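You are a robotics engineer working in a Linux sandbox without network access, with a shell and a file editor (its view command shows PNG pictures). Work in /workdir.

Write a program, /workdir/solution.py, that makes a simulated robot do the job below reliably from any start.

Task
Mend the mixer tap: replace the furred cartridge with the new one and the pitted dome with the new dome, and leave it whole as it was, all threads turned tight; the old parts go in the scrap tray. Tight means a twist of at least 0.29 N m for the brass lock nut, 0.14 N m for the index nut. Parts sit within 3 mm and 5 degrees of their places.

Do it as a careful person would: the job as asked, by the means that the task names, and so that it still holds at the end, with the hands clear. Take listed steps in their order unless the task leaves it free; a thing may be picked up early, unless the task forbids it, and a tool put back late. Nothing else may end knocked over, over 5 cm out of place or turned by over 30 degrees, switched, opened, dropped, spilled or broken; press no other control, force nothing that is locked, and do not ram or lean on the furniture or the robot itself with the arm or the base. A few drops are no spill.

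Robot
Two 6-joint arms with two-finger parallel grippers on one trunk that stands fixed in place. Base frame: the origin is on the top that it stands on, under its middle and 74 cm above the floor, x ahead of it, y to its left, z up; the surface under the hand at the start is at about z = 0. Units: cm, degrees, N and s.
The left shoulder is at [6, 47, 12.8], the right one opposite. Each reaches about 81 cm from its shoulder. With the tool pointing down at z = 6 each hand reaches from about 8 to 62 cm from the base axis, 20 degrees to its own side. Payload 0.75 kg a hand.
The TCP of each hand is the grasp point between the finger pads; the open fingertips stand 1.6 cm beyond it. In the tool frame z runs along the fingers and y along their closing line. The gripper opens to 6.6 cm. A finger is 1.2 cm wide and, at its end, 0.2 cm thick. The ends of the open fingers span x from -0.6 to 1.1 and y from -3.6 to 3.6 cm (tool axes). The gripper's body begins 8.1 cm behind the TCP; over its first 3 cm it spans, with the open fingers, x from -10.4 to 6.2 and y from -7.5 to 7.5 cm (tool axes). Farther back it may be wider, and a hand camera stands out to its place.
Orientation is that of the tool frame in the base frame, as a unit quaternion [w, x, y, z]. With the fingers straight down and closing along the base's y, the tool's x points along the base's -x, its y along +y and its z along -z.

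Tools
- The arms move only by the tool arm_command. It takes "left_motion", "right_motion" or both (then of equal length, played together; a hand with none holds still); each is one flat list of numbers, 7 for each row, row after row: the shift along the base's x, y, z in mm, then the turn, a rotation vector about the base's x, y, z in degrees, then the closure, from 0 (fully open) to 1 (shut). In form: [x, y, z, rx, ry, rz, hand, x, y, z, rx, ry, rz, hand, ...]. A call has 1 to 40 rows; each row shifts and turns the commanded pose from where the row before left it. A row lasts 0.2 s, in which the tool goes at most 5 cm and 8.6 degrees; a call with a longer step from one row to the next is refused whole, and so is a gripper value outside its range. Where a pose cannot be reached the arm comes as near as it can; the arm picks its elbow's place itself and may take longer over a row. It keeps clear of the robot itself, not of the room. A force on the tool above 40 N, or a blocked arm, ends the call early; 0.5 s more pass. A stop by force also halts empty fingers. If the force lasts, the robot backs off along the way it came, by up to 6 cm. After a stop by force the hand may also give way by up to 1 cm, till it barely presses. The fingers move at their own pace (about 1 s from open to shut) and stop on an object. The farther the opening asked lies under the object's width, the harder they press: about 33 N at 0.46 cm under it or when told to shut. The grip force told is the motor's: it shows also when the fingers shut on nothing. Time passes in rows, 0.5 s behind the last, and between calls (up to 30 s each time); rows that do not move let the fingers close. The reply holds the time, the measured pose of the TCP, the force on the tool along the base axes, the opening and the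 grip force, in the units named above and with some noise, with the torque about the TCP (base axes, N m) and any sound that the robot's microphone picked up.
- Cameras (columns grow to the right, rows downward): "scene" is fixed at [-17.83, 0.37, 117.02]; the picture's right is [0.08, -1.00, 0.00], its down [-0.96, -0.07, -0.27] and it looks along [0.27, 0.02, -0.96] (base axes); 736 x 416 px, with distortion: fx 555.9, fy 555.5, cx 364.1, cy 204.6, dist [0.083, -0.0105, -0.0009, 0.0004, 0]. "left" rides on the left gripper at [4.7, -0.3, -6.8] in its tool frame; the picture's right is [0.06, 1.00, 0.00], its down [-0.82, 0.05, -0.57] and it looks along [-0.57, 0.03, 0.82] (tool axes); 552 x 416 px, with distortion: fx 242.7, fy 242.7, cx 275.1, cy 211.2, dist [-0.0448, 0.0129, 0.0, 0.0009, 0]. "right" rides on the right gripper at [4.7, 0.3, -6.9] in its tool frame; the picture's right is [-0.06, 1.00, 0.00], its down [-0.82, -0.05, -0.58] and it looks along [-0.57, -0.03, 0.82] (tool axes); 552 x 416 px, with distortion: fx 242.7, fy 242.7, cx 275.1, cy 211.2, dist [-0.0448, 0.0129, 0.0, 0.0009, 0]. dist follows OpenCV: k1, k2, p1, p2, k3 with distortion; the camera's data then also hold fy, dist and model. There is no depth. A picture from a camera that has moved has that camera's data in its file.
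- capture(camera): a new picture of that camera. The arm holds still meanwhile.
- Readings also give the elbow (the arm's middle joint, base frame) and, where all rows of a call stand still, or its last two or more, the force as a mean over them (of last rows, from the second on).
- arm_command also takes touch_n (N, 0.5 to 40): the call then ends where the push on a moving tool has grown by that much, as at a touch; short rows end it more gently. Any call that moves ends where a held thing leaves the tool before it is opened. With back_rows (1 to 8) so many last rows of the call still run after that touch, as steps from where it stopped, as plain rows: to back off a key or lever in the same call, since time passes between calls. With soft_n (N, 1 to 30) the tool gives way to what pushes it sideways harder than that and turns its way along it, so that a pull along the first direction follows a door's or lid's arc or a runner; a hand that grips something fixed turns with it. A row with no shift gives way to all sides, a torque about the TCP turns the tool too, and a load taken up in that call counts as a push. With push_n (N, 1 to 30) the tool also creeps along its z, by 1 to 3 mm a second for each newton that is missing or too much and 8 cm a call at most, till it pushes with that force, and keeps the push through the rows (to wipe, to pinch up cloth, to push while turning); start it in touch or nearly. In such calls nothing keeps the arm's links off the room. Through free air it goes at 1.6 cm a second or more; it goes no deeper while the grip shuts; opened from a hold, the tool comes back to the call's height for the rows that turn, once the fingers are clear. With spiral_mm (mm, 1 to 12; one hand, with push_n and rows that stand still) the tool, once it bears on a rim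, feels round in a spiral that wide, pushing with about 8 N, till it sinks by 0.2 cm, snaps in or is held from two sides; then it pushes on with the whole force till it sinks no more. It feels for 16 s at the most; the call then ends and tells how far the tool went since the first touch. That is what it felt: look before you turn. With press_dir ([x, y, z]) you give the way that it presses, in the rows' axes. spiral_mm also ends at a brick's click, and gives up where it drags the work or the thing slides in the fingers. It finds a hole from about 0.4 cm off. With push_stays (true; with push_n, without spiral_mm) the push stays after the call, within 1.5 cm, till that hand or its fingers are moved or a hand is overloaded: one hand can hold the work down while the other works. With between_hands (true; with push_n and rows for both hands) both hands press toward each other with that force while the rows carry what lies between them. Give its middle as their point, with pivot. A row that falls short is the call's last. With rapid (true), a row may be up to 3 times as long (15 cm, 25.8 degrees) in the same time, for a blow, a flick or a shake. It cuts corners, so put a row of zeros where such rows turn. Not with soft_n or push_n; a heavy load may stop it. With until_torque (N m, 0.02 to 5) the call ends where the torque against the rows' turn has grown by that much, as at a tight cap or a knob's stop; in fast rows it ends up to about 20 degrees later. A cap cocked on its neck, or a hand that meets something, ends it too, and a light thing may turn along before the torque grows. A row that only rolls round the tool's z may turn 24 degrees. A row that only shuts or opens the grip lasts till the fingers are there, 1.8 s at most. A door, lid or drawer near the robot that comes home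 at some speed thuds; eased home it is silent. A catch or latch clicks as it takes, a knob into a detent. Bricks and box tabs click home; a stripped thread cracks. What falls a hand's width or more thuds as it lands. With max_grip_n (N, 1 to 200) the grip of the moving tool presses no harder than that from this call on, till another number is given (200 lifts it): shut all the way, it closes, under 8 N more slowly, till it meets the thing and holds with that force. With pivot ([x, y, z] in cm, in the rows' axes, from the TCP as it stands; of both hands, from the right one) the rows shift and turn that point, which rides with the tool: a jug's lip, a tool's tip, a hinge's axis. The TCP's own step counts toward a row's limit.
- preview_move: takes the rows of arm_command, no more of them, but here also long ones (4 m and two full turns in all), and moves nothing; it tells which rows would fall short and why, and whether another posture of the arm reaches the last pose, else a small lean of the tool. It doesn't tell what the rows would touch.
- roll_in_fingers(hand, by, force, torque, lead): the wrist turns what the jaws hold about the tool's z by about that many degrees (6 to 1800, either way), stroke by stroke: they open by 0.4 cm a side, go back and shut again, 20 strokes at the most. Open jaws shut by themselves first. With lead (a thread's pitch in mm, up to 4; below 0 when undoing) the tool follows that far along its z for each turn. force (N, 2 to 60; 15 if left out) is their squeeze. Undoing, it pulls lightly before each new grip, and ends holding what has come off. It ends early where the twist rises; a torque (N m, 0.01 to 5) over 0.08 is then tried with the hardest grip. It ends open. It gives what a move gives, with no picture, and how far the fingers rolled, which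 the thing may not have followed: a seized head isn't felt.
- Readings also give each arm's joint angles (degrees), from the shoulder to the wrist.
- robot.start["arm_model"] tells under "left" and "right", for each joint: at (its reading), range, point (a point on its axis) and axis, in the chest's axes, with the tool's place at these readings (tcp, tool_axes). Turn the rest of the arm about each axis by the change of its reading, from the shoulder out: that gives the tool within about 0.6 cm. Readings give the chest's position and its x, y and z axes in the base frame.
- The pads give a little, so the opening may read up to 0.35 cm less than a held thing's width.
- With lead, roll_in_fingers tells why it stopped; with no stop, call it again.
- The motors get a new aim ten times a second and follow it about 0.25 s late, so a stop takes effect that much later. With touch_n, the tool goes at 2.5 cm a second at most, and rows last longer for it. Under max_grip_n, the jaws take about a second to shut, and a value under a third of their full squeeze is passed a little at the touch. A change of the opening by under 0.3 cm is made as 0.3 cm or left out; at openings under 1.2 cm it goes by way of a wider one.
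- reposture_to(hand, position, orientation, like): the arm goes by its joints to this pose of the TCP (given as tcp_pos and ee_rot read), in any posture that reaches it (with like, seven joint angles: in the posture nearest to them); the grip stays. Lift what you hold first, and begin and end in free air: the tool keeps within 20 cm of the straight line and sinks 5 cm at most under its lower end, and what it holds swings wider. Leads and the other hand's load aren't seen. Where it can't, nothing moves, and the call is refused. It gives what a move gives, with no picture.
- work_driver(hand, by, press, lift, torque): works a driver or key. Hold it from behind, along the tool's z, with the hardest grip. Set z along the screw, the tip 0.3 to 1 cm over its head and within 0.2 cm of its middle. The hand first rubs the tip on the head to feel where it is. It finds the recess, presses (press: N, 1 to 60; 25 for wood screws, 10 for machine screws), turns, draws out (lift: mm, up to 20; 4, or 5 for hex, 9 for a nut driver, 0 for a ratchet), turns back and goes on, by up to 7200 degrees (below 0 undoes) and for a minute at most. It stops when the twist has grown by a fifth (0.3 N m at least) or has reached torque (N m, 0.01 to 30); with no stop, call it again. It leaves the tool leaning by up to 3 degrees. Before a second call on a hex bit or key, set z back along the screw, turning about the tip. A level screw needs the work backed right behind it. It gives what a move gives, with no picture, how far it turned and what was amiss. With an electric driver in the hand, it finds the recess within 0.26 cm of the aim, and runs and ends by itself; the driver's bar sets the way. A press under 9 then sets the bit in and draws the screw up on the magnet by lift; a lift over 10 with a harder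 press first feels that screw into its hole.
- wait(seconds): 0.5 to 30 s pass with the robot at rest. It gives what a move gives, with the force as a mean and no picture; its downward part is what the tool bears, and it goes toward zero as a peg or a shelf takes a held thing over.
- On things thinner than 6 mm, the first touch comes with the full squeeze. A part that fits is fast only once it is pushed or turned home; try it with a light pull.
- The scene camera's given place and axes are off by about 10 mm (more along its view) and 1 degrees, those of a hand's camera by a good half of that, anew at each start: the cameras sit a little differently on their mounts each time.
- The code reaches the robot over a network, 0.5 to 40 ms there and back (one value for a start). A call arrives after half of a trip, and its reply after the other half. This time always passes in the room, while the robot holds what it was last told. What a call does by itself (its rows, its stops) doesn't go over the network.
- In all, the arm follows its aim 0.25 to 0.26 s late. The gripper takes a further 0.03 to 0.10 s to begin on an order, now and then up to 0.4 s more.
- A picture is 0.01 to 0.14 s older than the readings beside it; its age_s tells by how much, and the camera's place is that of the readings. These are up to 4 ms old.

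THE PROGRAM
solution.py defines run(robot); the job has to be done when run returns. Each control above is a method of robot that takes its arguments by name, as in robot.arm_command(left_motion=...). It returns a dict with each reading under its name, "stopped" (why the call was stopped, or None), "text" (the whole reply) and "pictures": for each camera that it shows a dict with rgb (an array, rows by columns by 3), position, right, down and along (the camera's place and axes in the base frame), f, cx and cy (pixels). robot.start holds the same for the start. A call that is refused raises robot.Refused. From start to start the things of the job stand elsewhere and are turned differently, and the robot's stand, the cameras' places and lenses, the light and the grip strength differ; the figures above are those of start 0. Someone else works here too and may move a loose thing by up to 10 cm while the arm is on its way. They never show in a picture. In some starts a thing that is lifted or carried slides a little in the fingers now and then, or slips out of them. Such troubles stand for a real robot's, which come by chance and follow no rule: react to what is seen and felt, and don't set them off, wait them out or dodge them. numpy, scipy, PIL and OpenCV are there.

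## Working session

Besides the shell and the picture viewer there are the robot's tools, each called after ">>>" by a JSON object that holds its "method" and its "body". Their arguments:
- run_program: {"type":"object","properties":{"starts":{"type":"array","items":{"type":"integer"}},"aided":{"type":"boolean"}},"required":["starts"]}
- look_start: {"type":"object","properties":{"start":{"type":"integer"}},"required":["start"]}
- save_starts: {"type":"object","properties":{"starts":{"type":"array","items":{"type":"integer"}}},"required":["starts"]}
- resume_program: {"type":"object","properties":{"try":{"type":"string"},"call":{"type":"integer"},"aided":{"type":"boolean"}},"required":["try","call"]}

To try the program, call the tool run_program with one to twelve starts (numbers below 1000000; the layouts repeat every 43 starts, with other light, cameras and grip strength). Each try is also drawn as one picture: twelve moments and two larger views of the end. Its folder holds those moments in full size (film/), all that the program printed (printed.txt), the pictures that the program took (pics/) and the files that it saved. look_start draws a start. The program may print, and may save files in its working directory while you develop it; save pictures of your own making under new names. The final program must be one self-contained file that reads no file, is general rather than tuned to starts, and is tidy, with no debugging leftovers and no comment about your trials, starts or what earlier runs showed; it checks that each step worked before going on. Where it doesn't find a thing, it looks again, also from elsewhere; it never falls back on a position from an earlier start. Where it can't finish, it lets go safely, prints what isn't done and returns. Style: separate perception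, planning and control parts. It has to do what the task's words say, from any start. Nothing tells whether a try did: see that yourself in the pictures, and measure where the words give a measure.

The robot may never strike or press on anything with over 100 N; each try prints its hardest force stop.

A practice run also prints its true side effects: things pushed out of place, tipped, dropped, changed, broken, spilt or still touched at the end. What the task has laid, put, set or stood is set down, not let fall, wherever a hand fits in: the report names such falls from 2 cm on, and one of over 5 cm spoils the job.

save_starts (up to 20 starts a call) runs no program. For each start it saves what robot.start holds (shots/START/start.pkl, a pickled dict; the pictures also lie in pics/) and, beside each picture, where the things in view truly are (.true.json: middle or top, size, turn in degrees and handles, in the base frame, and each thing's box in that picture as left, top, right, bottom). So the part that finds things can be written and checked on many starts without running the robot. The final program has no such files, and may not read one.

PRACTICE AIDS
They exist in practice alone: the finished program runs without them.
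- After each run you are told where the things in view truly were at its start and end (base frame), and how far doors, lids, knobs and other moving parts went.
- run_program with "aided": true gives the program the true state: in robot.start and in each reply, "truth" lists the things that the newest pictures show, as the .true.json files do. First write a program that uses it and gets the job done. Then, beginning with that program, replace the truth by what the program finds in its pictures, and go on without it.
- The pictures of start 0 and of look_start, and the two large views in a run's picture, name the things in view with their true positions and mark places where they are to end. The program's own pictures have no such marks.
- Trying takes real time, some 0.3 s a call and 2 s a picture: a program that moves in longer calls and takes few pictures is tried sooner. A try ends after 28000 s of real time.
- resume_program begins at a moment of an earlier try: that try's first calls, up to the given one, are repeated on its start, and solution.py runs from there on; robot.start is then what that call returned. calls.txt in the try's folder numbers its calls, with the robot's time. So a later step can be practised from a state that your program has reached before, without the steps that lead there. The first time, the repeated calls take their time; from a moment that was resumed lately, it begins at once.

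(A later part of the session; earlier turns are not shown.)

```bash
cd /workdir/dev && ls && wc -l p*.py x_dev.py && cat p0_geometry.py
```

```text
G
L
M
__pycache__
base.py
cam.py
dev.sh
e34.py
e36.py
ed.py
fing.py
kin.py
lay.py
lib.py
lv.py
mk.sh
mont.py
p0_geometry.py
p1_see.py
p2_plan.py
p3_arm.py
p4_hand.py
p5_job.py
pv.py
rl.py
see.py
study.py
summ.py
t1.py
t2.py
t3.py
t4.py
t5.py
t6.py
t7.out
t7.py
t8.py
t9.py
view
x_dev.py
x_early.py
x_p.py
x_probe.py
x_q.py
x_run.py
   238 p0_geometry.py
   520 p1_see.py
   238 p2_plan.py
   233 p3_arm.py
   374 p4_hand.py
   349 p5_job.py
    18 pv.py
   151 x_dev.py
  2121 total
"""Mend the mixer tap: new cartridge, new dome, threads tight, old parts in the scrap tray.

Lengths are in cm and angles in degrees. The file has four parts: geometry, perception,
planning and control; the job itself is at the end.
"""
import itertools
from collections import namedtuple

import cv2
import numpy as np
from scipy.optimize import least_squares
from scipy.spatial import cKDTree
from scipy.spatial.transform import Rotation


class Trouble(Exception):
    """A step did not work."""


# ======================================================================================
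# Geometry
# ======================================================================================

UP = np.array([0.0, 0.0, 1.0])
FINGERS_DOWN = np.diag([-1.0, 1.0, -1.0])
MAX_OPENING = 6.6


def turn(rotvec):
    """Rotation matrix of a rotation vector in degrees."""
    return cv2.Rodrigues(np.radians(np.asarray(rotvec, float)))[0]


def rotvec_of(matrix):
    return Rotation.from_matrix(matrix).as_rotvec(degrees=True)


def unit(vector):
    return vector / np.linalg.norm(vector, axis=-1, keepdims=True)


def wrap(angle):
    return (angle + 180.0) % 360.0 - 180.0


def heading(vector):
    return float(np.degrees(np.arctan2(vector[1], vector[0])))


def level(angle):
    """Level unit vector with this heading."""
    return np.array([np.cos(np.radians(angle)), np.sin(np.radians(angle)), 0.0])


def at_height(point, z):
    return np.array([point[0], point[1], z], float)


def nearest_rotation(matrix):
    u, _, vt = np.linalg.svd(matrix)
    return u @ vt


class Pose(namedtuple("Pose", "p R")):
    """A frame: its origin and its axes (columns)."""

    def __matmul__(self, other):
        return Pose(self.p + self.R @ other.p, self.R @ other.R)

    def inverse(self):
        return Pose(-self.R.T @ self.p, self.R.T)

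    def to_world(self, points):
        return np.asarray(points, float) @ self.R.T + self.p

    def to_local(self, points):
        return (np.asarray(points, float) - self.p) @ self.R

    def shifted(self, shift):
        return Pose(self.p + shift, self.R)


def hand_pose(point, yaw, pitch=0.0):
    """Fingers down, the camera looking toward `yaw`; `pitch` swings the fingers that way."""
    return Pose(np.array(point, float), turn(UP * yaw) @ turn([0, -pitch, 0]) @ FINGERS_DOWN)


def leans(pose):
    """Whether a part at this pose is clearly off the upright."""
    return pose.R[2, 2] < np.cos(np.radians(5.0))


def yaw_of(pose):
    return heading(pose.R[:, 1]) - 90.0


class Chain:
    """Kinematics of one arm, from the robot's own description; both arms count their angles alike."""

    JOINTS = [0, 1, 3, 4, 5, 6]
    STRAIGHT_ELBOW = 14.0

    def __init__(self, start, side):
        self.side = side
        model = start["arm_model"][side]
        chest = np.array(start["chest position"], float)
        mirror = np.sign(model["axis"][0][2])
        self.signs = np.array([mirror, 1, 1, mirror, 1, mirror])
        self.zero = np.array(model["at"])[self.JOINTS] * self.signs
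        self.limits = np.sort(np.array(model["range"])[self.JOINTS] * self.signs[:, None])
        self.points = np.array(model["point"])[self.JOINTS] + chest
        self.axes = unit(np.array(model["axis"])[self.JOINTS]) * self.signs[:, None]
        across = unit(np.cross(self.axes[5], model["tool_axes"][0]))
        tcp = self.points[5] + self.axes[5] * (self.axes[5] @ (model["tcp"] + chest - self.points[5]))
        self.tool = Pose(tcp, np.c_[np.cross(across, self.axes[5]), across, self.axes[5]])
        self.shoulder = self.points[1]

    def links(self, q):
        """The tool's pose, and a point on and the direction of each joint's axis."""
        frame, points, axes = Pose(np.zeros(3), np.eye(3)), [], []
        for point, axis, angle in zip(self.points, self.axes, q - self.zero):
            points.append(frame.to_world(point))
            axes.append(frame.R @ axis)
            rotation = turn(axis * angle)
            frame = frame @ Pose(point - rotation @ point, rotation)
        return frame @ self.tool, np.array(points), np.array(axes)

    def forward(self, q):
        return self.links(q)[0]

    def inverse(self, goal, seed):
        """Joint angles near `seed` that put the tool at `goal`, or None."""
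        q, lever = np.array(seed, float), 20.0
        for _ in range(40):
            pose, points, axes = self.links(q)
            error = np.r_[goal.p - pose.p, np.radians(rotvec_of(goal.R @ pose.R.T)) * lever]
            if np.linalg.norm(error) < 1e-3:
                return q
            jacobian = np.r_[np.cross(axes, pose.p - points).T, axes.T * lever]
            step = np.degrees(np.linalg.solve(jacobian.T @ jacobian + 0.05 * np.eye(6), jacobian.T @ error))
            q += step * min(1.0, 20.0 / np.abs(step).max())
        return None

    def joints_in(self, reply):
        """The joint readings of a reply, refined by its finer reading of the tool's place."""
        q = np.array(reply[self.side + "_joint angles"])[self.JOINTS] * self.signs
        pose, points, axes = self.links(q)
        jacobian = np.radians(np.cross(axes, pose.p - points).T)
        gap = np.array(reply[self.side + "_tcp_pos"]) - pose.p
        return q + jacobian.T @ np.linalg.solve(jacobian @ jacobian.T + 0.02 * np.eye(3), gap)


class Lens:
    def __init__(self, picture):
        self.matrix = np.array([[picture["f"], 0, picture["cx"]],
                                [0, picture.get("fy", picture["f"]), picture["cy"]], [0, 0, 1.0]])
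        self.dist = np.array(picture.get("dist", np.zeros(5)), float)
        self.f = float(picture["f"])

    def project(self, points):
        """Pixels of points given in the camera's frame."""
        depth = np.maximum(points[..., 2], 0.3)
        x, y = points[..., 0] / depth, points[..., 1] / depth
        k1, k2, p1, p2, k3 = self.dist
        r2 = np.minimum(x * x + y * y, 3.0)
        gain = 1 + r2 * (k1 + r2 * (k2 + r2 * k3))
        u = x * gain + 2 * p1 * x * y + p2 * (r2 + 2 * x * x)
        v = y * gain + p1 * (r2 + 2 * y * y) + 2 * p2 * x * y
        return np.stack([u * self.matrix[0, 0] + self.matrix[0, 2], v * self.matrix[1, 1] + self.matrix[1, 2]], -1)

    def rays(self, pixels):
        flat = cv2.undistortPoints(np.array(pixels, float).reshape(-1, 1, 2), self.matrix, self.dist).reshape(-1, 2)
        return np.c_[flat, np.ones(len(flat))]


def given_pose(picture):
    axes = np.array([picture["right"], picture["down"], picture["along"]], float).T
    return Pose(np.array(picture["position"], float), nearest_rotation(axes))


class ArmModel:
    """An arm with the errors of its joint readings and of its camera's mount put right."""

    def __init__(self, start, side):
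        self.chain = Chain(start, side)
        picture = start["pictures"][side]
        self.lens = Lens(picture)
        self.given_mount = self.chain.forward(self.chain.joints_in(start)).inverse() @ given_pose(picture)
        self.errors = np.zeros(12)

    @property
    def offsets(self):
        return self.errors[:6]

    def mount(self, errors=None):
        errors = self.errors if errors is None else errors
        return Pose(self.given_mount.p + errors[6:9], self.given_mount.R @ turn(errors[9:12]))

    def tool(self, q, errors=None):
        return self.chain.forward(q + (self.errors if errors is None else errors)[:6])

    def camera(self, q, errors=None):
        return self.tool(q, errors) @ self.mount(errors)

    def allows(self, q):
        low, high = self.chain.limits.T
        return q[2] >= Chain.STRAIGHT_ELBOW and bool(np.all((q > low + 2) & (q < high - 1.5)))

    def joints_for(self, goal):
        """The joint readings at which the tool is at `goal`, or None."""
        swing = heading(goal.p - self.chain.shoulder)
        q = self.chain.inverse(goal, [swing, 15, 75, 0, 85, wrap(swing - yaw_of(goal))])
        if q is None:
            return None
        q = wrap(q - self.offsets)
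        return q if self.allows(q) else None

    def reaching(self, pose):
        """`pose` with the fingers swung outward as far as it takes to reach it, or None."""
        axis = level(heading(pose.p - self.chain.shoulder) - 90)
        leaning = (Pose(pose.p, turn(axis * lean) @ pose.R) for lean in range(0, 51, 5))
        return next((option for option in leaning if self.joints_for(option) is not None), None)

    def line(self, q, goal, step):
        """Joint readings along the straight way from `q` to `goal`, or None."""
        end = self.joints_for(goal)
        if end is None:
            return None
        first, last = (self.tool(np.r_[joints[:5], 0.0]) for joints in (q, end))
        swing = rotvec_of(last.R @ first.R.T)
        count = int(max(np.linalg.norm(last.p - first.p) / step, (np.linalg.norm(swing) + abs(end[5] - q[5])) / 7.5)) + 1
        path, seed = [], np.r_[q[:5], 0.0] + self.offsets
        for share in np.arange(1, count + 1) / count:
            seed = self.chain.inverse(Pose(first.p + (last.p - first.p) * share, turn(swing * share) @ first.R), seed)
            if seed is None:
                return None
            path.append(np.r_[(seed - self.offsets)[:5], q[5] + (end[5] - q[5]) * share])
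        return path
```

```bash
cd /workdir/dev && cat p1_see.py
```

```text
# ======================================================================================
# Perception
# ======================================================================================


def ramp(values, low, high):
    return np.clip((values - low) / (high - low), 0.0, 1.0)


def sample(image, pixels):
    """The image at these pixels, interpolated; 0 outside it. An image of bytes reads from 0 to 1."""
    flat = np.asarray(pixels, np.float32).reshape(-1, 2)
    width = 1024
    padded = np.resize(flat, (-(-max(len(flat), 1) // width) * width, 2)).reshape(-1, width, 2)
    values = cv2.remap(image, padded, None, cv2.INTER_LINEAR, borderMode=cv2.BORDER_CONSTANT, borderValue=0)
    values = values.reshape(-1, *image.shape[2:])[:len(flat)].reshape(*np.shape(pixels)[:-1], *image.shape[2:])
    return values / np.float32(255) if image.dtype == np.uint8 else values


def square_grid(reach, step):
    side = np.arange(-int(reach / step), int(reach / step) + 1) * step
    return np.stack(np.meshgrid(side, side), -1)


class View:
    """A picture with its camera: colours relative to the wooden top, and the run of its edges."""

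    def __init__(self, rgb, lens, camera, covered=(), joints=None):
        self.lens, self.camera, self.joints = lens, camera, joints
        self.rgb = cv2.GaussianBlur(np.ascontiguousarray(rgb, np.uint8), (0, 0), 0.7)
        mask = np.full(rgb.shape[:2], 255, np.uint8)
        for polygon in covered:
            cv2.fillPoly(mask, [np.round(polygon).astype(np.int32)], 0)
        self.open = cv2.erode(mask, np.ones((7, 7), np.uint8), borderValue=0)
        tone = np.log(self.rgb + np.float32(8))
        self.paints = self._paints(tone)
        dx, dy = (cv2.Sobel(tone, cv2.CV_32F, *order, scale=1 / 8) for order in ((1, 0), (0, 1)))
        run = np.stack([(dx * dx - dy * dy).mean(2), (2 * dx * dy).mean(2), (dx * dx + dy * dy).mean(2)], -1)
        run = cv2.GaussianBlur(run, (0, 0), 0.7)
        self.grain = run[..., :2] / (run[..., 2:] + 0.05 ** 2) * (self.open[..., None] > 0)

    def _paints(self, tone):
        blue, green = tone[..., 2] - tone[..., 0], tone[..., 1] - tone[..., 0]
        wood = (blue > -1.1) & (blue < -0.45) & (np.abs(green - 0.38 * blue) < 0.1) & (self.open > 0)
        wood_blue, wood_green = (np.median(blue[wood]), np.median(green[wood])) if wood.sum() > 500 else (-0.73, -0.28)
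        self.blueness = cool = blue - wood_blue
        tint = green - wood_green - 0.42 * cool
        paints = {
            "wood": ramp(np.abs(cool), 0.33, 0.23) * ramp(np.abs(tint), 0.10, 0.05),
            "grey": ramp(cool, 0.18, 0.33) * ramp(cool, 1.05, 0.85) * ramp(np.abs(tint), 0.16, 0.10),
            "blue": ramp(cool, 0.8, 1.05) * ramp(tint, -0.25, -0.12),
            "red": ramp(tint, -0.12, -0.25),
            "green": ramp(tint, 0.04, 0.11) * ramp(cool, 0.12, 0.3) * ramp(cool, 1.1, 0.9),
            "brass": ramp(tint, 0.05, 0.12) * ramp(cool, 0.2, 0.0),
        }
        light = tone.mean(2)
        paints["white"] = paints["grey"] * ramp(light - np.median(light[wood] if wood.any() else light), -0.2, 0.0)
        return {name: (paint * self.open).astype(np.uint8) for name, paint in paints.items()}

    def pixels(self, points):
        local = self.camera.to_local(points)
        return np.where(local[..., 2:] > 1.0, self.lens.project(local), -1e4)

    def on_level(self, pixels, z):
        """Where the rays through these pixels meet the level z."""
        rays = self.lens.rays(pixels) @ self.camera.R.T
        return self.camera.p + rays * ((z - self.camera.p[2]) / np.minimum(rays[:, 2], -1e-3))[:, None]

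    def shows(self, paint, points):
        return sample(self.paints[paint], self.pixels(points))

    def sees(self, points):
        return sample(self.open, self.pixels(points))

    def edges_near(self, pixels, normals, reach):
        """The strongest edge across each normal: its place, and whether there is one."""
        steps = np.arange(-reach - 0.75, reach + 0.76, 0.25)
        colours = sample(self.rgb, pixels[:, None] + normals[:, None] * steps[:, None])
        contrast = np.linalg.norm(colours[:, 6:] - colours[:, :-6], axis=2)
        contrast = cv2.GaussianBlur(contrast, (5, 1), 0)
        best = contrast.argmax(1)
        found = (best > 0) & (best < contrast.shape[1] - 1) & (contrast.max(1) > 0.035) & (sample(self.open, pixels) > 0.9)
        return pixels + normals * steps[3:-3][best][:, None], found


class Shape:
    """A turned part standing on z = 0. A row of its profile, from the foot to the top's middle,
    is (radius, height, whether a rim shows there, the paint up to the next row). `bars` are
    further straight edges."""

    SPACING = 0.2

    def __init__(self, profile, bars=()):
        corners = np.array([row[:2] for row in profile], float)
        self.radii, self.heights = corners.T
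        self.radius, self.height = self.radii.max(), self.heights.max()
        self.face = self.heights[self.radii > 0.5 * self.radius].max()
        self.bars = np.array(bars, float)
        steps = np.diff(corners, axis=0)
        normals = np.vstack([[0, -1], unit(steps[:, ::-1] * [1, -1]), [0, 1]])
        self.rings = [(self._ring(r, z, self.SPACING), rim, normals[k:k + 2]) for k, (r, z, rim, _) in enumerate(profile) if r > 0]
        self.walls = np.array([(*point, -step[0] / step[1]) for corner, step in zip(corners, steps) if step[1] > 0.3
                               for point in self._along(corner, step, self.SPACING)])
        patches = {}
        for corner, step, (_, _, _, paint) in zip(corners, steps, profile):
            for r, z in self._along(corner, step, 0.3 * self.radius) if paint else ():
                patches.setdefault(paint, []).append(self._ring(r, z, 0.3 * self.radius))
        self.patches = {paint: np.vstack(rings) for paint, rings in patches.items()}

    @staticmethod
    def _along(first, step, spacing):
        count = int(np.linalg.norm(step) / spacing) + 1
        return first + step * (np.arange(count)[:, None] + 0.5) / count

    @staticmethod
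    def _ring(radius, z, spacing):
        count = max(8, int(2 * np.pi * radius / spacing))
        angles = 2 * np.pi * (np.arange(count) + 0.5) / count
        return np.c_[radius * np.cos(angles), radius * np.sin(angles), np.full(count, z)]

    def in_sight(self, points, eye):
        """Which of these points of the part it doesn't hide itself."""
        way = points[:, None] + unit(eye - points)[:, None] * np.geomspace(0.1, 8, 14)[:, None]
        outer = np.interp(way[..., 2], self.heights + np.arange(len(self.heights)) * 1e-6, self.radii, 0, 0)
        return ~(np.linalg.norm(way[..., :2], axis=2) < outer - 0.03).any(1)

    def outline(self, eye):
        """Points of the edges that show from `eye`, and the edges' directions there."""
        points, runs = [], []
        for ring, rim, normals in self.rings:
            sight = eye - ring
            facing = np.c_[(sight[:, :2] * unit(ring[:, :2])).sum(1), sight[:, 2]] @ normals.T > 0
            points.append(ring[rim | (facing[:, 0] != facing[:, 1])])
            runs.append(np.cross(UP, points[-1]))
        r, z, slope = self.walls.T
        cosine = (r + slope * (z - eye[2])) / max(np.linalg.norm(eye[:2]), 1e-3)
        grazed = np.abs(cosine) < 1
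        for side in (1, -1):
            angle = np.arctan2(eye[1], eye[0]) + side * np.arccos(cosine[grazed])
            outward = np.c_[np.cos(angle), np.sin(angle)]
            points.append(np.c_[outward * r[grazed, None], z[grazed]])
            runs.append(np.cross(np.c_[outward, slope[grazed]], points[-1] - eye))
        for first, last in self.bars:
            points.append(self._along(first, last - first, self.SPACING))
            runs.append(np.tile(last - first, (len(points[-1]), 1)))
        points, runs = np.vstack(points), unit(np.vstack(runs))
        shown = self.in_sight(points, eye)
        return points[shown], runs[shown]


def shoulder(radius, height, rounding, paint, steps=3):
    """Profile rows of a rounded edge, from the wall to just short of the top face."""
    return [(radius - rounding * (1 - np.cos(a)), height - rounding * (1 - np.sin(a)), False, paint)
            for a in np.arange(steps) * np.pi / 2 / steps]


def dome_shape(wall, top):
    return Shape([(2.78, 0, True, wall), *shoulder(2.78, 4.4, 1.2, top, 5), (1.58, 4.4, False, top), (1.3, 4.4, True, None)])


def cartridge_shape(head, stem):
    return Shape([(1.75, 0, True, None), (1.75, 2.85, bool(head), head), (1.75, 5.05, False, head), (1.6, 5.2, False, head),
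                  (1.2, 5.2, False, head), (1.2, 6.3, False, head), (1.1, 6.4, False, head), (0.46, 6.4, True, stem),
                  (0.46, 8.3, False, stem), (0.22, 8.45, False, stem), (0.22, 10.0, False, None)])


class Part:
    """A part of the tap: how high its foot sits on the tap, and where and how wide it is gripped."""

    def __init__(self, name, shape, seat, grip, width):
        self.name, self.shape, self.seat, self.grip, self.width = name, shape, seat, grip, width


INDEX_NUT = Part("index nut", Shape([
    (1.2, 0, True, None), *shoulder(1.2, 1.6, 0.3, None, 2), (0.9, 1.6, True, "red"), (0.65, 1.6, True, None),
    (0.48, 1.6, True, "blue"), (0, 1.6, False, None)]), seat=19.7, grip=2.0, width=2.3)
LEVER = Part("lever", Shape([
    (2.18, 0, True, None), *shoulder(2.18, 2.4, 0.4, None, 2), (1.85, 2.4, True, "grey"), (0.3, 2.4, True, None)],
    bars=[[(2.5, y, 2.1), (9, y, 3.3)] for y in (1, -1)]), seat=17.3, grip=2.0, width=4.34)
LOCK_NUT = Part("lock nut", Shape([(2.36, 0, True, None), (2.36, 3.3, True, "brass"), (1.35, 3.3, True, None)]),
                seat=13.0, grip=2.7, width=4.7)
OLD_DOME = Part("pitted dome", dome_shape("green", "green"), seat=12.9, grip=3.0, width=5.35)
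NEW_DOME = Part("new dome", dome_shape(None, "grey"), seat=12.9, grip=3.0, width=5.35)
OLD_CARTRIDGE = Part("furred cartridge", cartridge_shape(None, "brass"), seat=10.6, grip=5.5, width=3.37)
NEW_CARTRIDGE = Part("new cartridge", cartridge_shape("blue", None), seat=10.6, grip=5.5, width=3.37)
TAP_BODY = Shape([(2.7, 0, False, None), (2.7, 12.9, True, None), (2.0, 12.9, False, "brass"), (2.0, 13.9, True, "brass"),
                  (1.8, 13.9, True, None)])
MAST_FOOT = Shape([(5.1, 0, True, "grey"), (5.1, 4.2, True, "grey"), (4.5, 4.2, False, None), (3.6, 4.2, False, None),
                   (3.6, 7.0, False, None)])
MAST_PLACE = np.array([-0.2, 0.0, 0.0])
BOARD_HEIGHT, BOARD_HALF, SPOUT_HEADING = 4.3, np.array([4.5, 7.8]), 120.0
TRAY_FLOOR, TRAY_RIM, TRAY_HALF = 0.4, 2.5, 6.2

Sighting = namedtuple("Sighting", "pose score")


def standing(point, yaw=0.0):
    return Pose(np.array(point, float), turn(UP * yaw))


def drawn(view, shape, pose):
    """The part's outline at `pose`: points in its own frame, their pixels and the normals there."""
    points, runs = shape.outline(pose.to_local(view.camera.p))
    pixels = view.pixels(pose.to_world(points))
    along = view.pixels(pose.to_world(points + 0.01 * runs)) - pixels
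    along /= np.linalg.norm(along, axis=1, keepdims=True) + 1e-9
    return points, pixels, np.c_[along[:, 1], -along[:, 0]]


def edge_match(view, pixels, normals):
    """How well the picture's edges run along an outline; leading axes of `pixels` are hypotheses."""
    doubled = np.c_[normals[:, 0] ** 2 - normals[:, 1] ** 2, 2 * normals[:, 0] * normals[:, 1]]
    seen = np.maximum(sample(view.open, pixels).sum(-1), 0.6 * len(normals) + 1)
    return (sample(view.grain, pixels) * doubled).sum((-1, -2)) / seen


def paint_share(view, paint, points):
    """How much of these points shows the paint; leading axes of `points` are hypotheses."""
    pixels = view.pixels(points)
    seen = np.maximum(sample(view.open, pixels).sum(-1), 0.6 * points.shape[-2] + 1e-3)
    return sample(view.paints[paint], pixels).sum(-1) / seen


def judge(view, shape, pose):
    """From 0 to 1: how well both the outline and the colours of the part show at `pose`."""
    eye = pose.to_local(view.camera.p)
    colours = [paint_share(view, paint, pose.to_world(points[shape.in_sight(points, eye)]))
               for paint, points in shape.patches.items()]
    return float(max(edge_match(view, *drawn(view, shape, pose)[1:]), 0.0) * ramp(min(colours), 0.1, 0.55))


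def align(view, shape, pose, reach, depth):
    """Shift the part across the line of sight, and by up to `depth` along it, to the best match."""
    _, pixels, normals = drawn(view, shape, pose)
    middle = view.camera.to_local(pose.to_world(UP * shape.face))
    centre, distance = view.lens.project(middle), np.linalg.norm(middle)
    reach *= view.lens.f / max(middle[2], 3.0)
    shifts = square_grid(reach + 1.5, max(1.2, reach / 12)).reshape(-1, 2)
    steps = min(int(depth / distance / 0.035), 10)
    best = (-1.0, 1.0, np.zeros(2))
    for scale in 1 + 0.035 * np.arange(-steps, steps + 1):
        scores = edge_match(view, centre + (pixels - centre) / scale + shifts[:, None], normals)
        if scores.max() > best[0]:
            best = (scores.max(), scale, shifts[scores.argmax()])
    moved = unit(view.lens.rays(centre + best[2])[0]) * distance * best[1]
    return pose.shifted(view.camera.R @ (moved - middle))


def spin(views, shape, pose, reach=180.0):
    """Turn the part about its own axis to where its bars match best."""
    poses = [Pose(pose.p, pose.R @ turn(UP * angle)) for angle in np.arange(-reach, reach, 1.5)]
    points = np.vstack([np.linspace(first, last, 20) for first, last in shape.bars])
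    runs = np.repeat(shape.bars[:, 1] - shape.bars[:, 0], 20, axis=0)
    inside = np.linspace(*shape.bars.mean(0), 20)

    def match(view, turned):
        pixels = view.pixels(turned.to_world(points))
        along = view.pixels(turned.to_world(points + 1e-3 * runs)) - pixels
        normals = along[:, ::-1] * [1, -1] / (np.linalg.norm(along, axis=1, keepdims=True) + 1e-9)
        return edge_match(view, pixels, normals) + paint_share(view, "grey", turned.to_world(inside))

    return max(poses, key=lambda turned: sum(match(view, turned) for view in views))


def refine(views, shape, pose, prior, spread):
    """Fit the outline to the edges. `spread`: how far the place and the turn may lie from `prior`."""
    spread = np.maximum(np.asarray(spread, float), 1e-3)
    middle = UP * shape.face

    def moved(x):
        rotation = turn(x[3:]) @ pose.R
        return Pose(pose.to_world(middle) + x[:3] - rotation @ middle, rotation)

    def misfit(x):
        now = moved(x)
        gaps = np.concatenate([((view.pixels(now.to_world(points)) - edges) * normals).sum(1)
                               for view, points, edges, normals in pairs])
        stray = np.r_[now.to_world(middle) - prior.to_world(middle), rotvec_of(now.R @ prior.R.T)] / spread
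        return np.r_[np.sign(gaps) * np.sqrt(np.log1p((gaps / 0.7) ** 2)) * 0.7, stray]

    x = np.zeros(6)
    for reach in (3.0, 2.0, 1.5):
        pairs = []
        for view in views:
            points, pixels, normals = drawn(view, shape, moved(x))
            edges, found = view.edges_near(pixels, normals, reach)
            pairs.append((view, points[found], edges[found], normals[found]))
        x = least_squares(misfit, x, x_scale=np.minimum(spread, [0.3, 0.3, 0.3, 3, 3, 3]), max_nfev=12).x
    return moved(x)


def colour_seeds(view, shape, near, reach, count):
    """Places around `near`, on its level, where the part's colours stand out from their surroundings."""
    grid = square_grid(reach, 0.25 * shape.radius)
    places = np.dstack([grid, np.zeros(grid.shape[:2])]) + near.p
    shown = view.sees(places + near.R[:, 2] * shape.face) > 0
    turned = Pose(np.zeros(3), near.R)
    around = turned.to_world([level(a) * 1.6 * shape.radius + UP * shape.face for a in range(0, 360, 30)])
    contrast = np.zeros(grid.shape[:2], np.float32)
    for paint, points in shape.patches.items():
        points = turned.to_world(points[::len(points) // 40 + 1])
        scores = [paint_share(view, paint, some + points) - 0.6 * paint_share(view, paint, some + around)
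                  for some in np.array_split(places[shown][:, None], shown.sum() // 2000 + 1)]
        contrast[shown] += np.concatenate(scores) / len(shape.patches)
    peaks = np.argwhere((contrast >= cv2.dilate(contrast, np.ones((5, 5), np.uint8))) & (contrast > 0.15))
    peaks = sorted(map(tuple, peaks), key=lambda peak: -contrast[peak])[:count]
    return [Pose(places[peak], near.R) for peak in peaks]


def find(view, shape, near, reach, depth=0.3, count=6):
    """Sightings of a part within `reach` of the pose `near` and `depth` of its level, the best first."""
    sightings = []
    for seed in colour_seeds(view, shape, near, reach, count):
        pose = align(view, shape, seed, 0.3 * shape.radius, depth)
        if len(shape.bars):
            pose = spin([view], shape, pose)
        spread = [3, 3, depth / 2, 0, 0, 10 if len(shape.bars) else 0]
        pose = refine([view], shape, pose, Pose(seed.p, pose.R), spread)
        sightings.append(Sighting(pose, judge(view, shape, pose)))
    return sorted(sightings, key=lambda sighting: -sighting.score)


def find_held(view, shape, expected):
    """A sighting of the held part, in a level frame at the fingers whose y runs along their closing line.

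    The part may have slid across that line or tipped about it."""
    slides = np.array([(x, 0, z) for x in np.arange(-1.2, 1.21, 0.1) for z in np.arange(-1.8, 1.0, 0.14)])
    swivel = 10 if len(shape.bars) else 0
    options = []
    for tilt in (0, 4, -4, 9, -9, 15, -15):
        pose = Pose(np.zeros(3), turn([0, tilt, 0])) @ Pose(expected.p * [1, 0, 1], expected.R)
        for _ in range(2 if swivel else 1):
            points, _, normals = drawn(view, shape, pose)
            matches = edge_match(view, view.pixels(pose.to_world(points) + slides[:, None]), normals)
            pose = pose.shifted(slides[matches.argmax()])
            if swivel:
                pose = spin([view], shape, pose, 15.0)
        pose = refine([view], shape, pose, pose, [1, 0.1, 1, 0.5, 1.5, swivel])
        options.append((Sighting(pose, judge(view, shape, pose)), abs(tilt)))
    return max(options, key=lambda option: option[0].score - 0.006 * option[1])[0]


def find_on_tap(view, shape, seat, rise):
    """The best sighting of a part on the tap's axis, at most `rise` above its seat."""
    poses = [seat.shifted(UP * z) for z in np.arange(0.0, rise + 0.01, 0.3)]
    if len(shape.bars):
        poses = [spin([view], shape, pose, 9.0) for pose in poses]
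    poses = sorted(poses, key=lambda pose: -judge(view, shape, pose))[:4]
    fits = [refine([view], shape, pose, pose, [0.08, 0.08, 0.3, 0, 0, 5 if len(shape.bars) else 0]) for pose in poses]
    return max((Sighting(pose, judge(view, shape, pose)) for pose in fits), key=lambda sighting: sighting.score)


def find_leaning(views, shape, seat, rise):
    """The best sighting, in all views together, of a part that leans on the tap at most `rise` above its seat."""
    step = min(45.0 / max(shape.height, 2 * shape.radius), 10.0)
    tilts = [(x, y, 0) for x, y in square_grid(5 * step, step).reshape(-1, 2) if np.hypot(x, y) < 5.1 * step]
    shifts = np.array([(x, y, z) for x, y in square_grid(1.0, 0.2).reshape(-1, 2) for z in np.arange(0, rise, 0.2)])
    options = []
    for tilt in tilts:
        pose, matches = Pose(seat.p, turn(tilt) @ seat.R), 0.0
        for view in views:
            points, _, normals = (some[::3] for some in drawn(view, shape, pose))
            matches += edge_match(view, view.pixels(pose.to_world(points) + shifts[:, None]), normals)
        options.append((matches.max(), pose.shifted(shifts[matches.argmax()])))
    sightings = []
    for _, pose in sorted(options, key=lambda option: -option[0])[:6]:
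        pose = spin(views, shape, pose) if len(shape.bars) else pose
        for _ in range(2):
            pose = refine(views, shape, pose, pose, [0.5, 0.5, 0.5, step, step, 5 if len(shape.bars) else 0])
        sightings.append(Sighting(pose, np.mean([judge(view, shape, pose) for view in views])))
    return max(sightings, key=lambda sighting: sighting.score)


def spot_is_bare(view, shape, pose):
    grid = square_grid(shape.radius + 1.5, 0.4).reshape(-1, 2)
    disc = np.c_[grid, np.zeros(len(grid))][np.linalg.norm(grid, axis=1) < shape.radius + 1.5]
    return paint_share(view, "wood", pose.to_world(disc)) > 0.93


def find_tray(views, near, reach):
    """The red tray's pose, or None unless the pictures show all of its rim."""
    step = 0.25
    grid = square_grid(reach, step)
    places = np.dstack([grid, np.zeros(grid.shape[:2])]) + at_height(near, TRAY_RIM)
    red, wood = (np.max([view.shows(paint, places) for view in views], 0) > 0.5 for paint in ("red", "wood"))
    unseen = np.max([view.sees(places) for view in views], 0) < 0.5
    count, labels, stats, _ = cv2.connectedComponentsWithStats(cv2.dilate((red & ~wood).astype(np.uint8), None))
    if count < 2:
        return None
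    tray = (labels == 1 + stats[1:, cv2.CC_STAT_AREA].argmax()) & red & ~wood
    centre, sides, angle = cv2.minAreaRect(places[tray][:, :2].astype(np.float32))
    cut_off = cv2.dilate(tray.astype(np.uint8), None)[unseen].sum() * step > 12
    if cut_off or min(sides) < 2 * TRAY_HALF - 0.5 or max(sides) > 2 * TRAY_HALF + 4:
        return None
    return standing((*centre, 0), angle + (90 if sides[1] > sides[0] else 0))


def finger_shadows(lens, mount, opening):
    """The two parts of a hand camera's picture that the fingers cover."""
    shadows = []
    for side in (1, -1):
        corners = np.array([[-2.7, 0.6, -5.4], [-0.1, 0, 1.6], [0.9, 0, 1.6], [0.9, 0.2, 1.55], [1.85, 2.3, -3.2]])
        pixels = lens.project(mount.to_local((corners + [0, opening / 2, 0]) * [1, side, 1]))
        heel = pixels[1] + unit(pixels[0] - pixels[1]) * 900
        shadows.append(np.vstack([heel, pixels[1:], pixels[-1] + [[side * 25, -22], [side * 900, -60], [side * 900, 900]]]))
    return shadows


class Calibration:
    """Finds an arm's errors, and the tap's place, from pictures of the fingers and of the tap."""

    FINGER_EDGES = [([0.886, 0.198, 1.54], [1.83, 2.285, -3.2], np.linspace(0.03, 0.7, 14), 1),
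                    ([0.856, 0.007, 1.596], [-0.074, -0.007, 1.565], np.linspace(0.25, 0.75, 5), -1),
                    ([-0.097, -0.006, 1.608], [-2.647, 0.709, -5.373], np.linspace(0.02, 0.9, 16), -1)]
    SCREWS = np.array([[x, y, BOARD_HEIGHT] for x in (3.4, -3.4) for y in (6.6, -6.6)])
    SPREAD = np.array([1.5, 1, 1, 3, 2, 3, 0.6, 0.5, 0.6, 0.4, 0.4, 0.4])

    def __init__(self, model):
        self.model = model
        self.finger_marks, self.marks = None, []
        self.tap, self.tap_guess, self.tap_spread = np.zeros(3), np.zeros(3), np.ones(3)

    def expect_tap(self, pose, spread, yaw_spread):
        self.tap = np.r_[pose.p[:2], heading(pose.R[:, 0])]
        self.tap_guess, self.tap_spread = self.tap.copy(), np.array([spread, spread, yaw_spread])

    def tap_pose(self, tap=None):
        x, y, yaw = self.tap if tap is None else tap
        return standing((x, y, 0), yaw)

    def _finger_outline(self, mount, opening):
        """Pixels along the fingers' edges, and the outward normals there."""
        points, runs = [], []
        for side, (first, last, shares, outward) in itertools.product((1, -1), self.FINGER_EDGES):
            run = np.subtract(last, first)
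            points.append((first + run * shares[:, None] + [0, opening / 2, 0]) * [1, side, 1])
            runs.append(np.tile(run * [1, side, 1] * side * outward * 1e-3, (len(shares), 1)))
        points, runs = np.vstack(points), np.vstack(runs)
        pixels = self.model.lens.project(mount.to_local(points))
        along = unit(self.model.lens.project(mount.to_local(points + runs)) - pixels)
        return pixels, along[:, ::-1] * [1, -1]

    def fit_fingers(self, rgb, opening):
        """Place the camera on the hand by the fingers' edges; returns the share of them that fits."""
        grey = cv2.GaussianBlur(rgb.astype(np.float32).mean(2), (0, 0), 0.7)
        tone, mount = np.log(grey + 15), self.model.given_mount

        def contrast(shift):
            pixels, normals = self._finger_outline(mount.shifted(shift), opening)
            return np.clip(sample(tone, pixels + 4 * normals) - sample(tone, pixels - 4 * normals), -0.2, 0.7).mean()

        shifts = itertools.product(np.linspace(-1.8, 1.8, 19), np.linspace(-1.4, 1.4, 15), np.linspace(-2, 2, 11))
        self.model.errors[6:] = np.r_[max(shifts, key=contrast), 0, 0, 0]
        for reach in (9, 4, 2):
            pixels, normals = self._finger_outline(self.model.mount(), opening)
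            across = pixels[:, None] + normals[:, None] * np.arange(-reach, reach + 0.01, 0.1)[:, None]
            rise = sample(grey, across + normals[:, None]) - sample(grey, across - normals[:, None])
            best = rise.argmax(1)
            inside = np.all((pixels > 12) & (pixels < np.array(grey.shape[::-1]) - 12), axis=1)
            found = (best > 0) & (best < rise.shape[1] - 1) & (rise.max(1) > 15) & inside
            self.finger_marks = (opening, across[np.arange(len(best)), best], normals, found)
            self.solve()
        return float(np.sum(np.abs(self._finger_misfit(self.model.errors)) < 1.0) / inside.sum())

    def _finger_misfit(self, errors):
        opening, edges, normals, found = self.finger_marks
        return ((self._finger_outline(self.model.mount(errors), opening)[0] - edges) * normals).sum(1)[found]

    def _mark_misfit(self, errors, tap):
        gaps = [self.model.lens.project(self.model.camera(joints, errors).to_local(self.tap_pose(tap).to_world(points))) - pixels
                for joints, points, pixels in self.marks]
        return np.vstack([np.zeros((0, 2)), *gaps])

    def solve(self):
        def misfit(x):
            return np.r_[x[:12] / self.SPREAD, (x[12:] - self.tap_guess) / self.tap_spread,
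                         self._finger_misfit(x[:12]), 2 * self._mark_misfit(x[:12], x[12:]).ravel()]

        x = least_squares(misfit, np.r_[self.model.errors, self.tap], loss="soft_l1", f_scale=1.5, max_nfev=25).x
        self.model.errors, self.tap = x[:12], x[12:]

    def _screws_in(self, view, reach):
        """The board's screws that show near their expected places: points of the tap, and pixels."""
        blobs = cv2.GaussianBlur(view.blueness, (0, 0), 1.4) - cv2.GaussianBlur(view.blueness, (0, 0), 4)
        around = 8 * np.array([level(a)[:2] for a in range(0, 360, 30)])
        marks = []
        for point, pixel in zip(self.SCREWS, view.pixels(self.tap_pose().to_world(self.SCREWS))):
            window = np.round(pixel) + square_grid(reach, 1.0).reshape(-1, 2)
            peak = window[sample(blobs, window).argmax()]
            top, sides = sample(blobs, peak[None])[0], sample(blobs, peak + np.array([[[-1, 0], [1, 0]], [[0, -1], [0, 1]]]))
            if top > max(0.08, sides.max()) and sample(view.paints["wood"], peak + around).min() > 0.4:
                marks.append((point, peak + (sides[:, 0] - sides[:, 1]) / (2 * (sides.sum(1) - 2 * top))))
        return marks

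    def fit_tap(self, views, shape, height, reach, screws):
        """Fit to the tap's topmost part, whose foot is at `height`, and to the screws within so many pixels."""
        self.marks = []
        for view in views:
            view.camera = self.model.camera(view.joints)
            marks = self._screws_in(view, screws) if screws else []
            for seen in find(view, shape, self.tap_pose().shifted(UP * height), reach, depth=0.6 * reach, count=2)[:1]:
                if seen.score > 0.25:
                    marks.append((UP * (height + shape.face), view.pixels(seen.pose.to_world(UP * shape.face))))
            if marks:
                self.marks.append((view.joints, *map(np.array, zip(*marks))))
        self.solve()
        for view in views:
            view.camera = self.model.camera(view.joints)

    def quality(self):
        """How many marks fit to within a pixel."""
        return int(np.sum(np.linalg.norm(self._mark_misfit(self.model.errors, self.tap), axis=1) < 1.0))

    def swing(self, angle):
        """Turn the whole calibrated frame about the shoulder, which pictures of the tap leave open."""
        pivot = at_height(self.model.chain.shoulder, 0)
        self.model.errors[0] += angle
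        self.tap = np.r_[(turn(UP * angle) @ (self.tap_pose().p - pivot) + pivot)[:2], self.tap[2] + angle]
```

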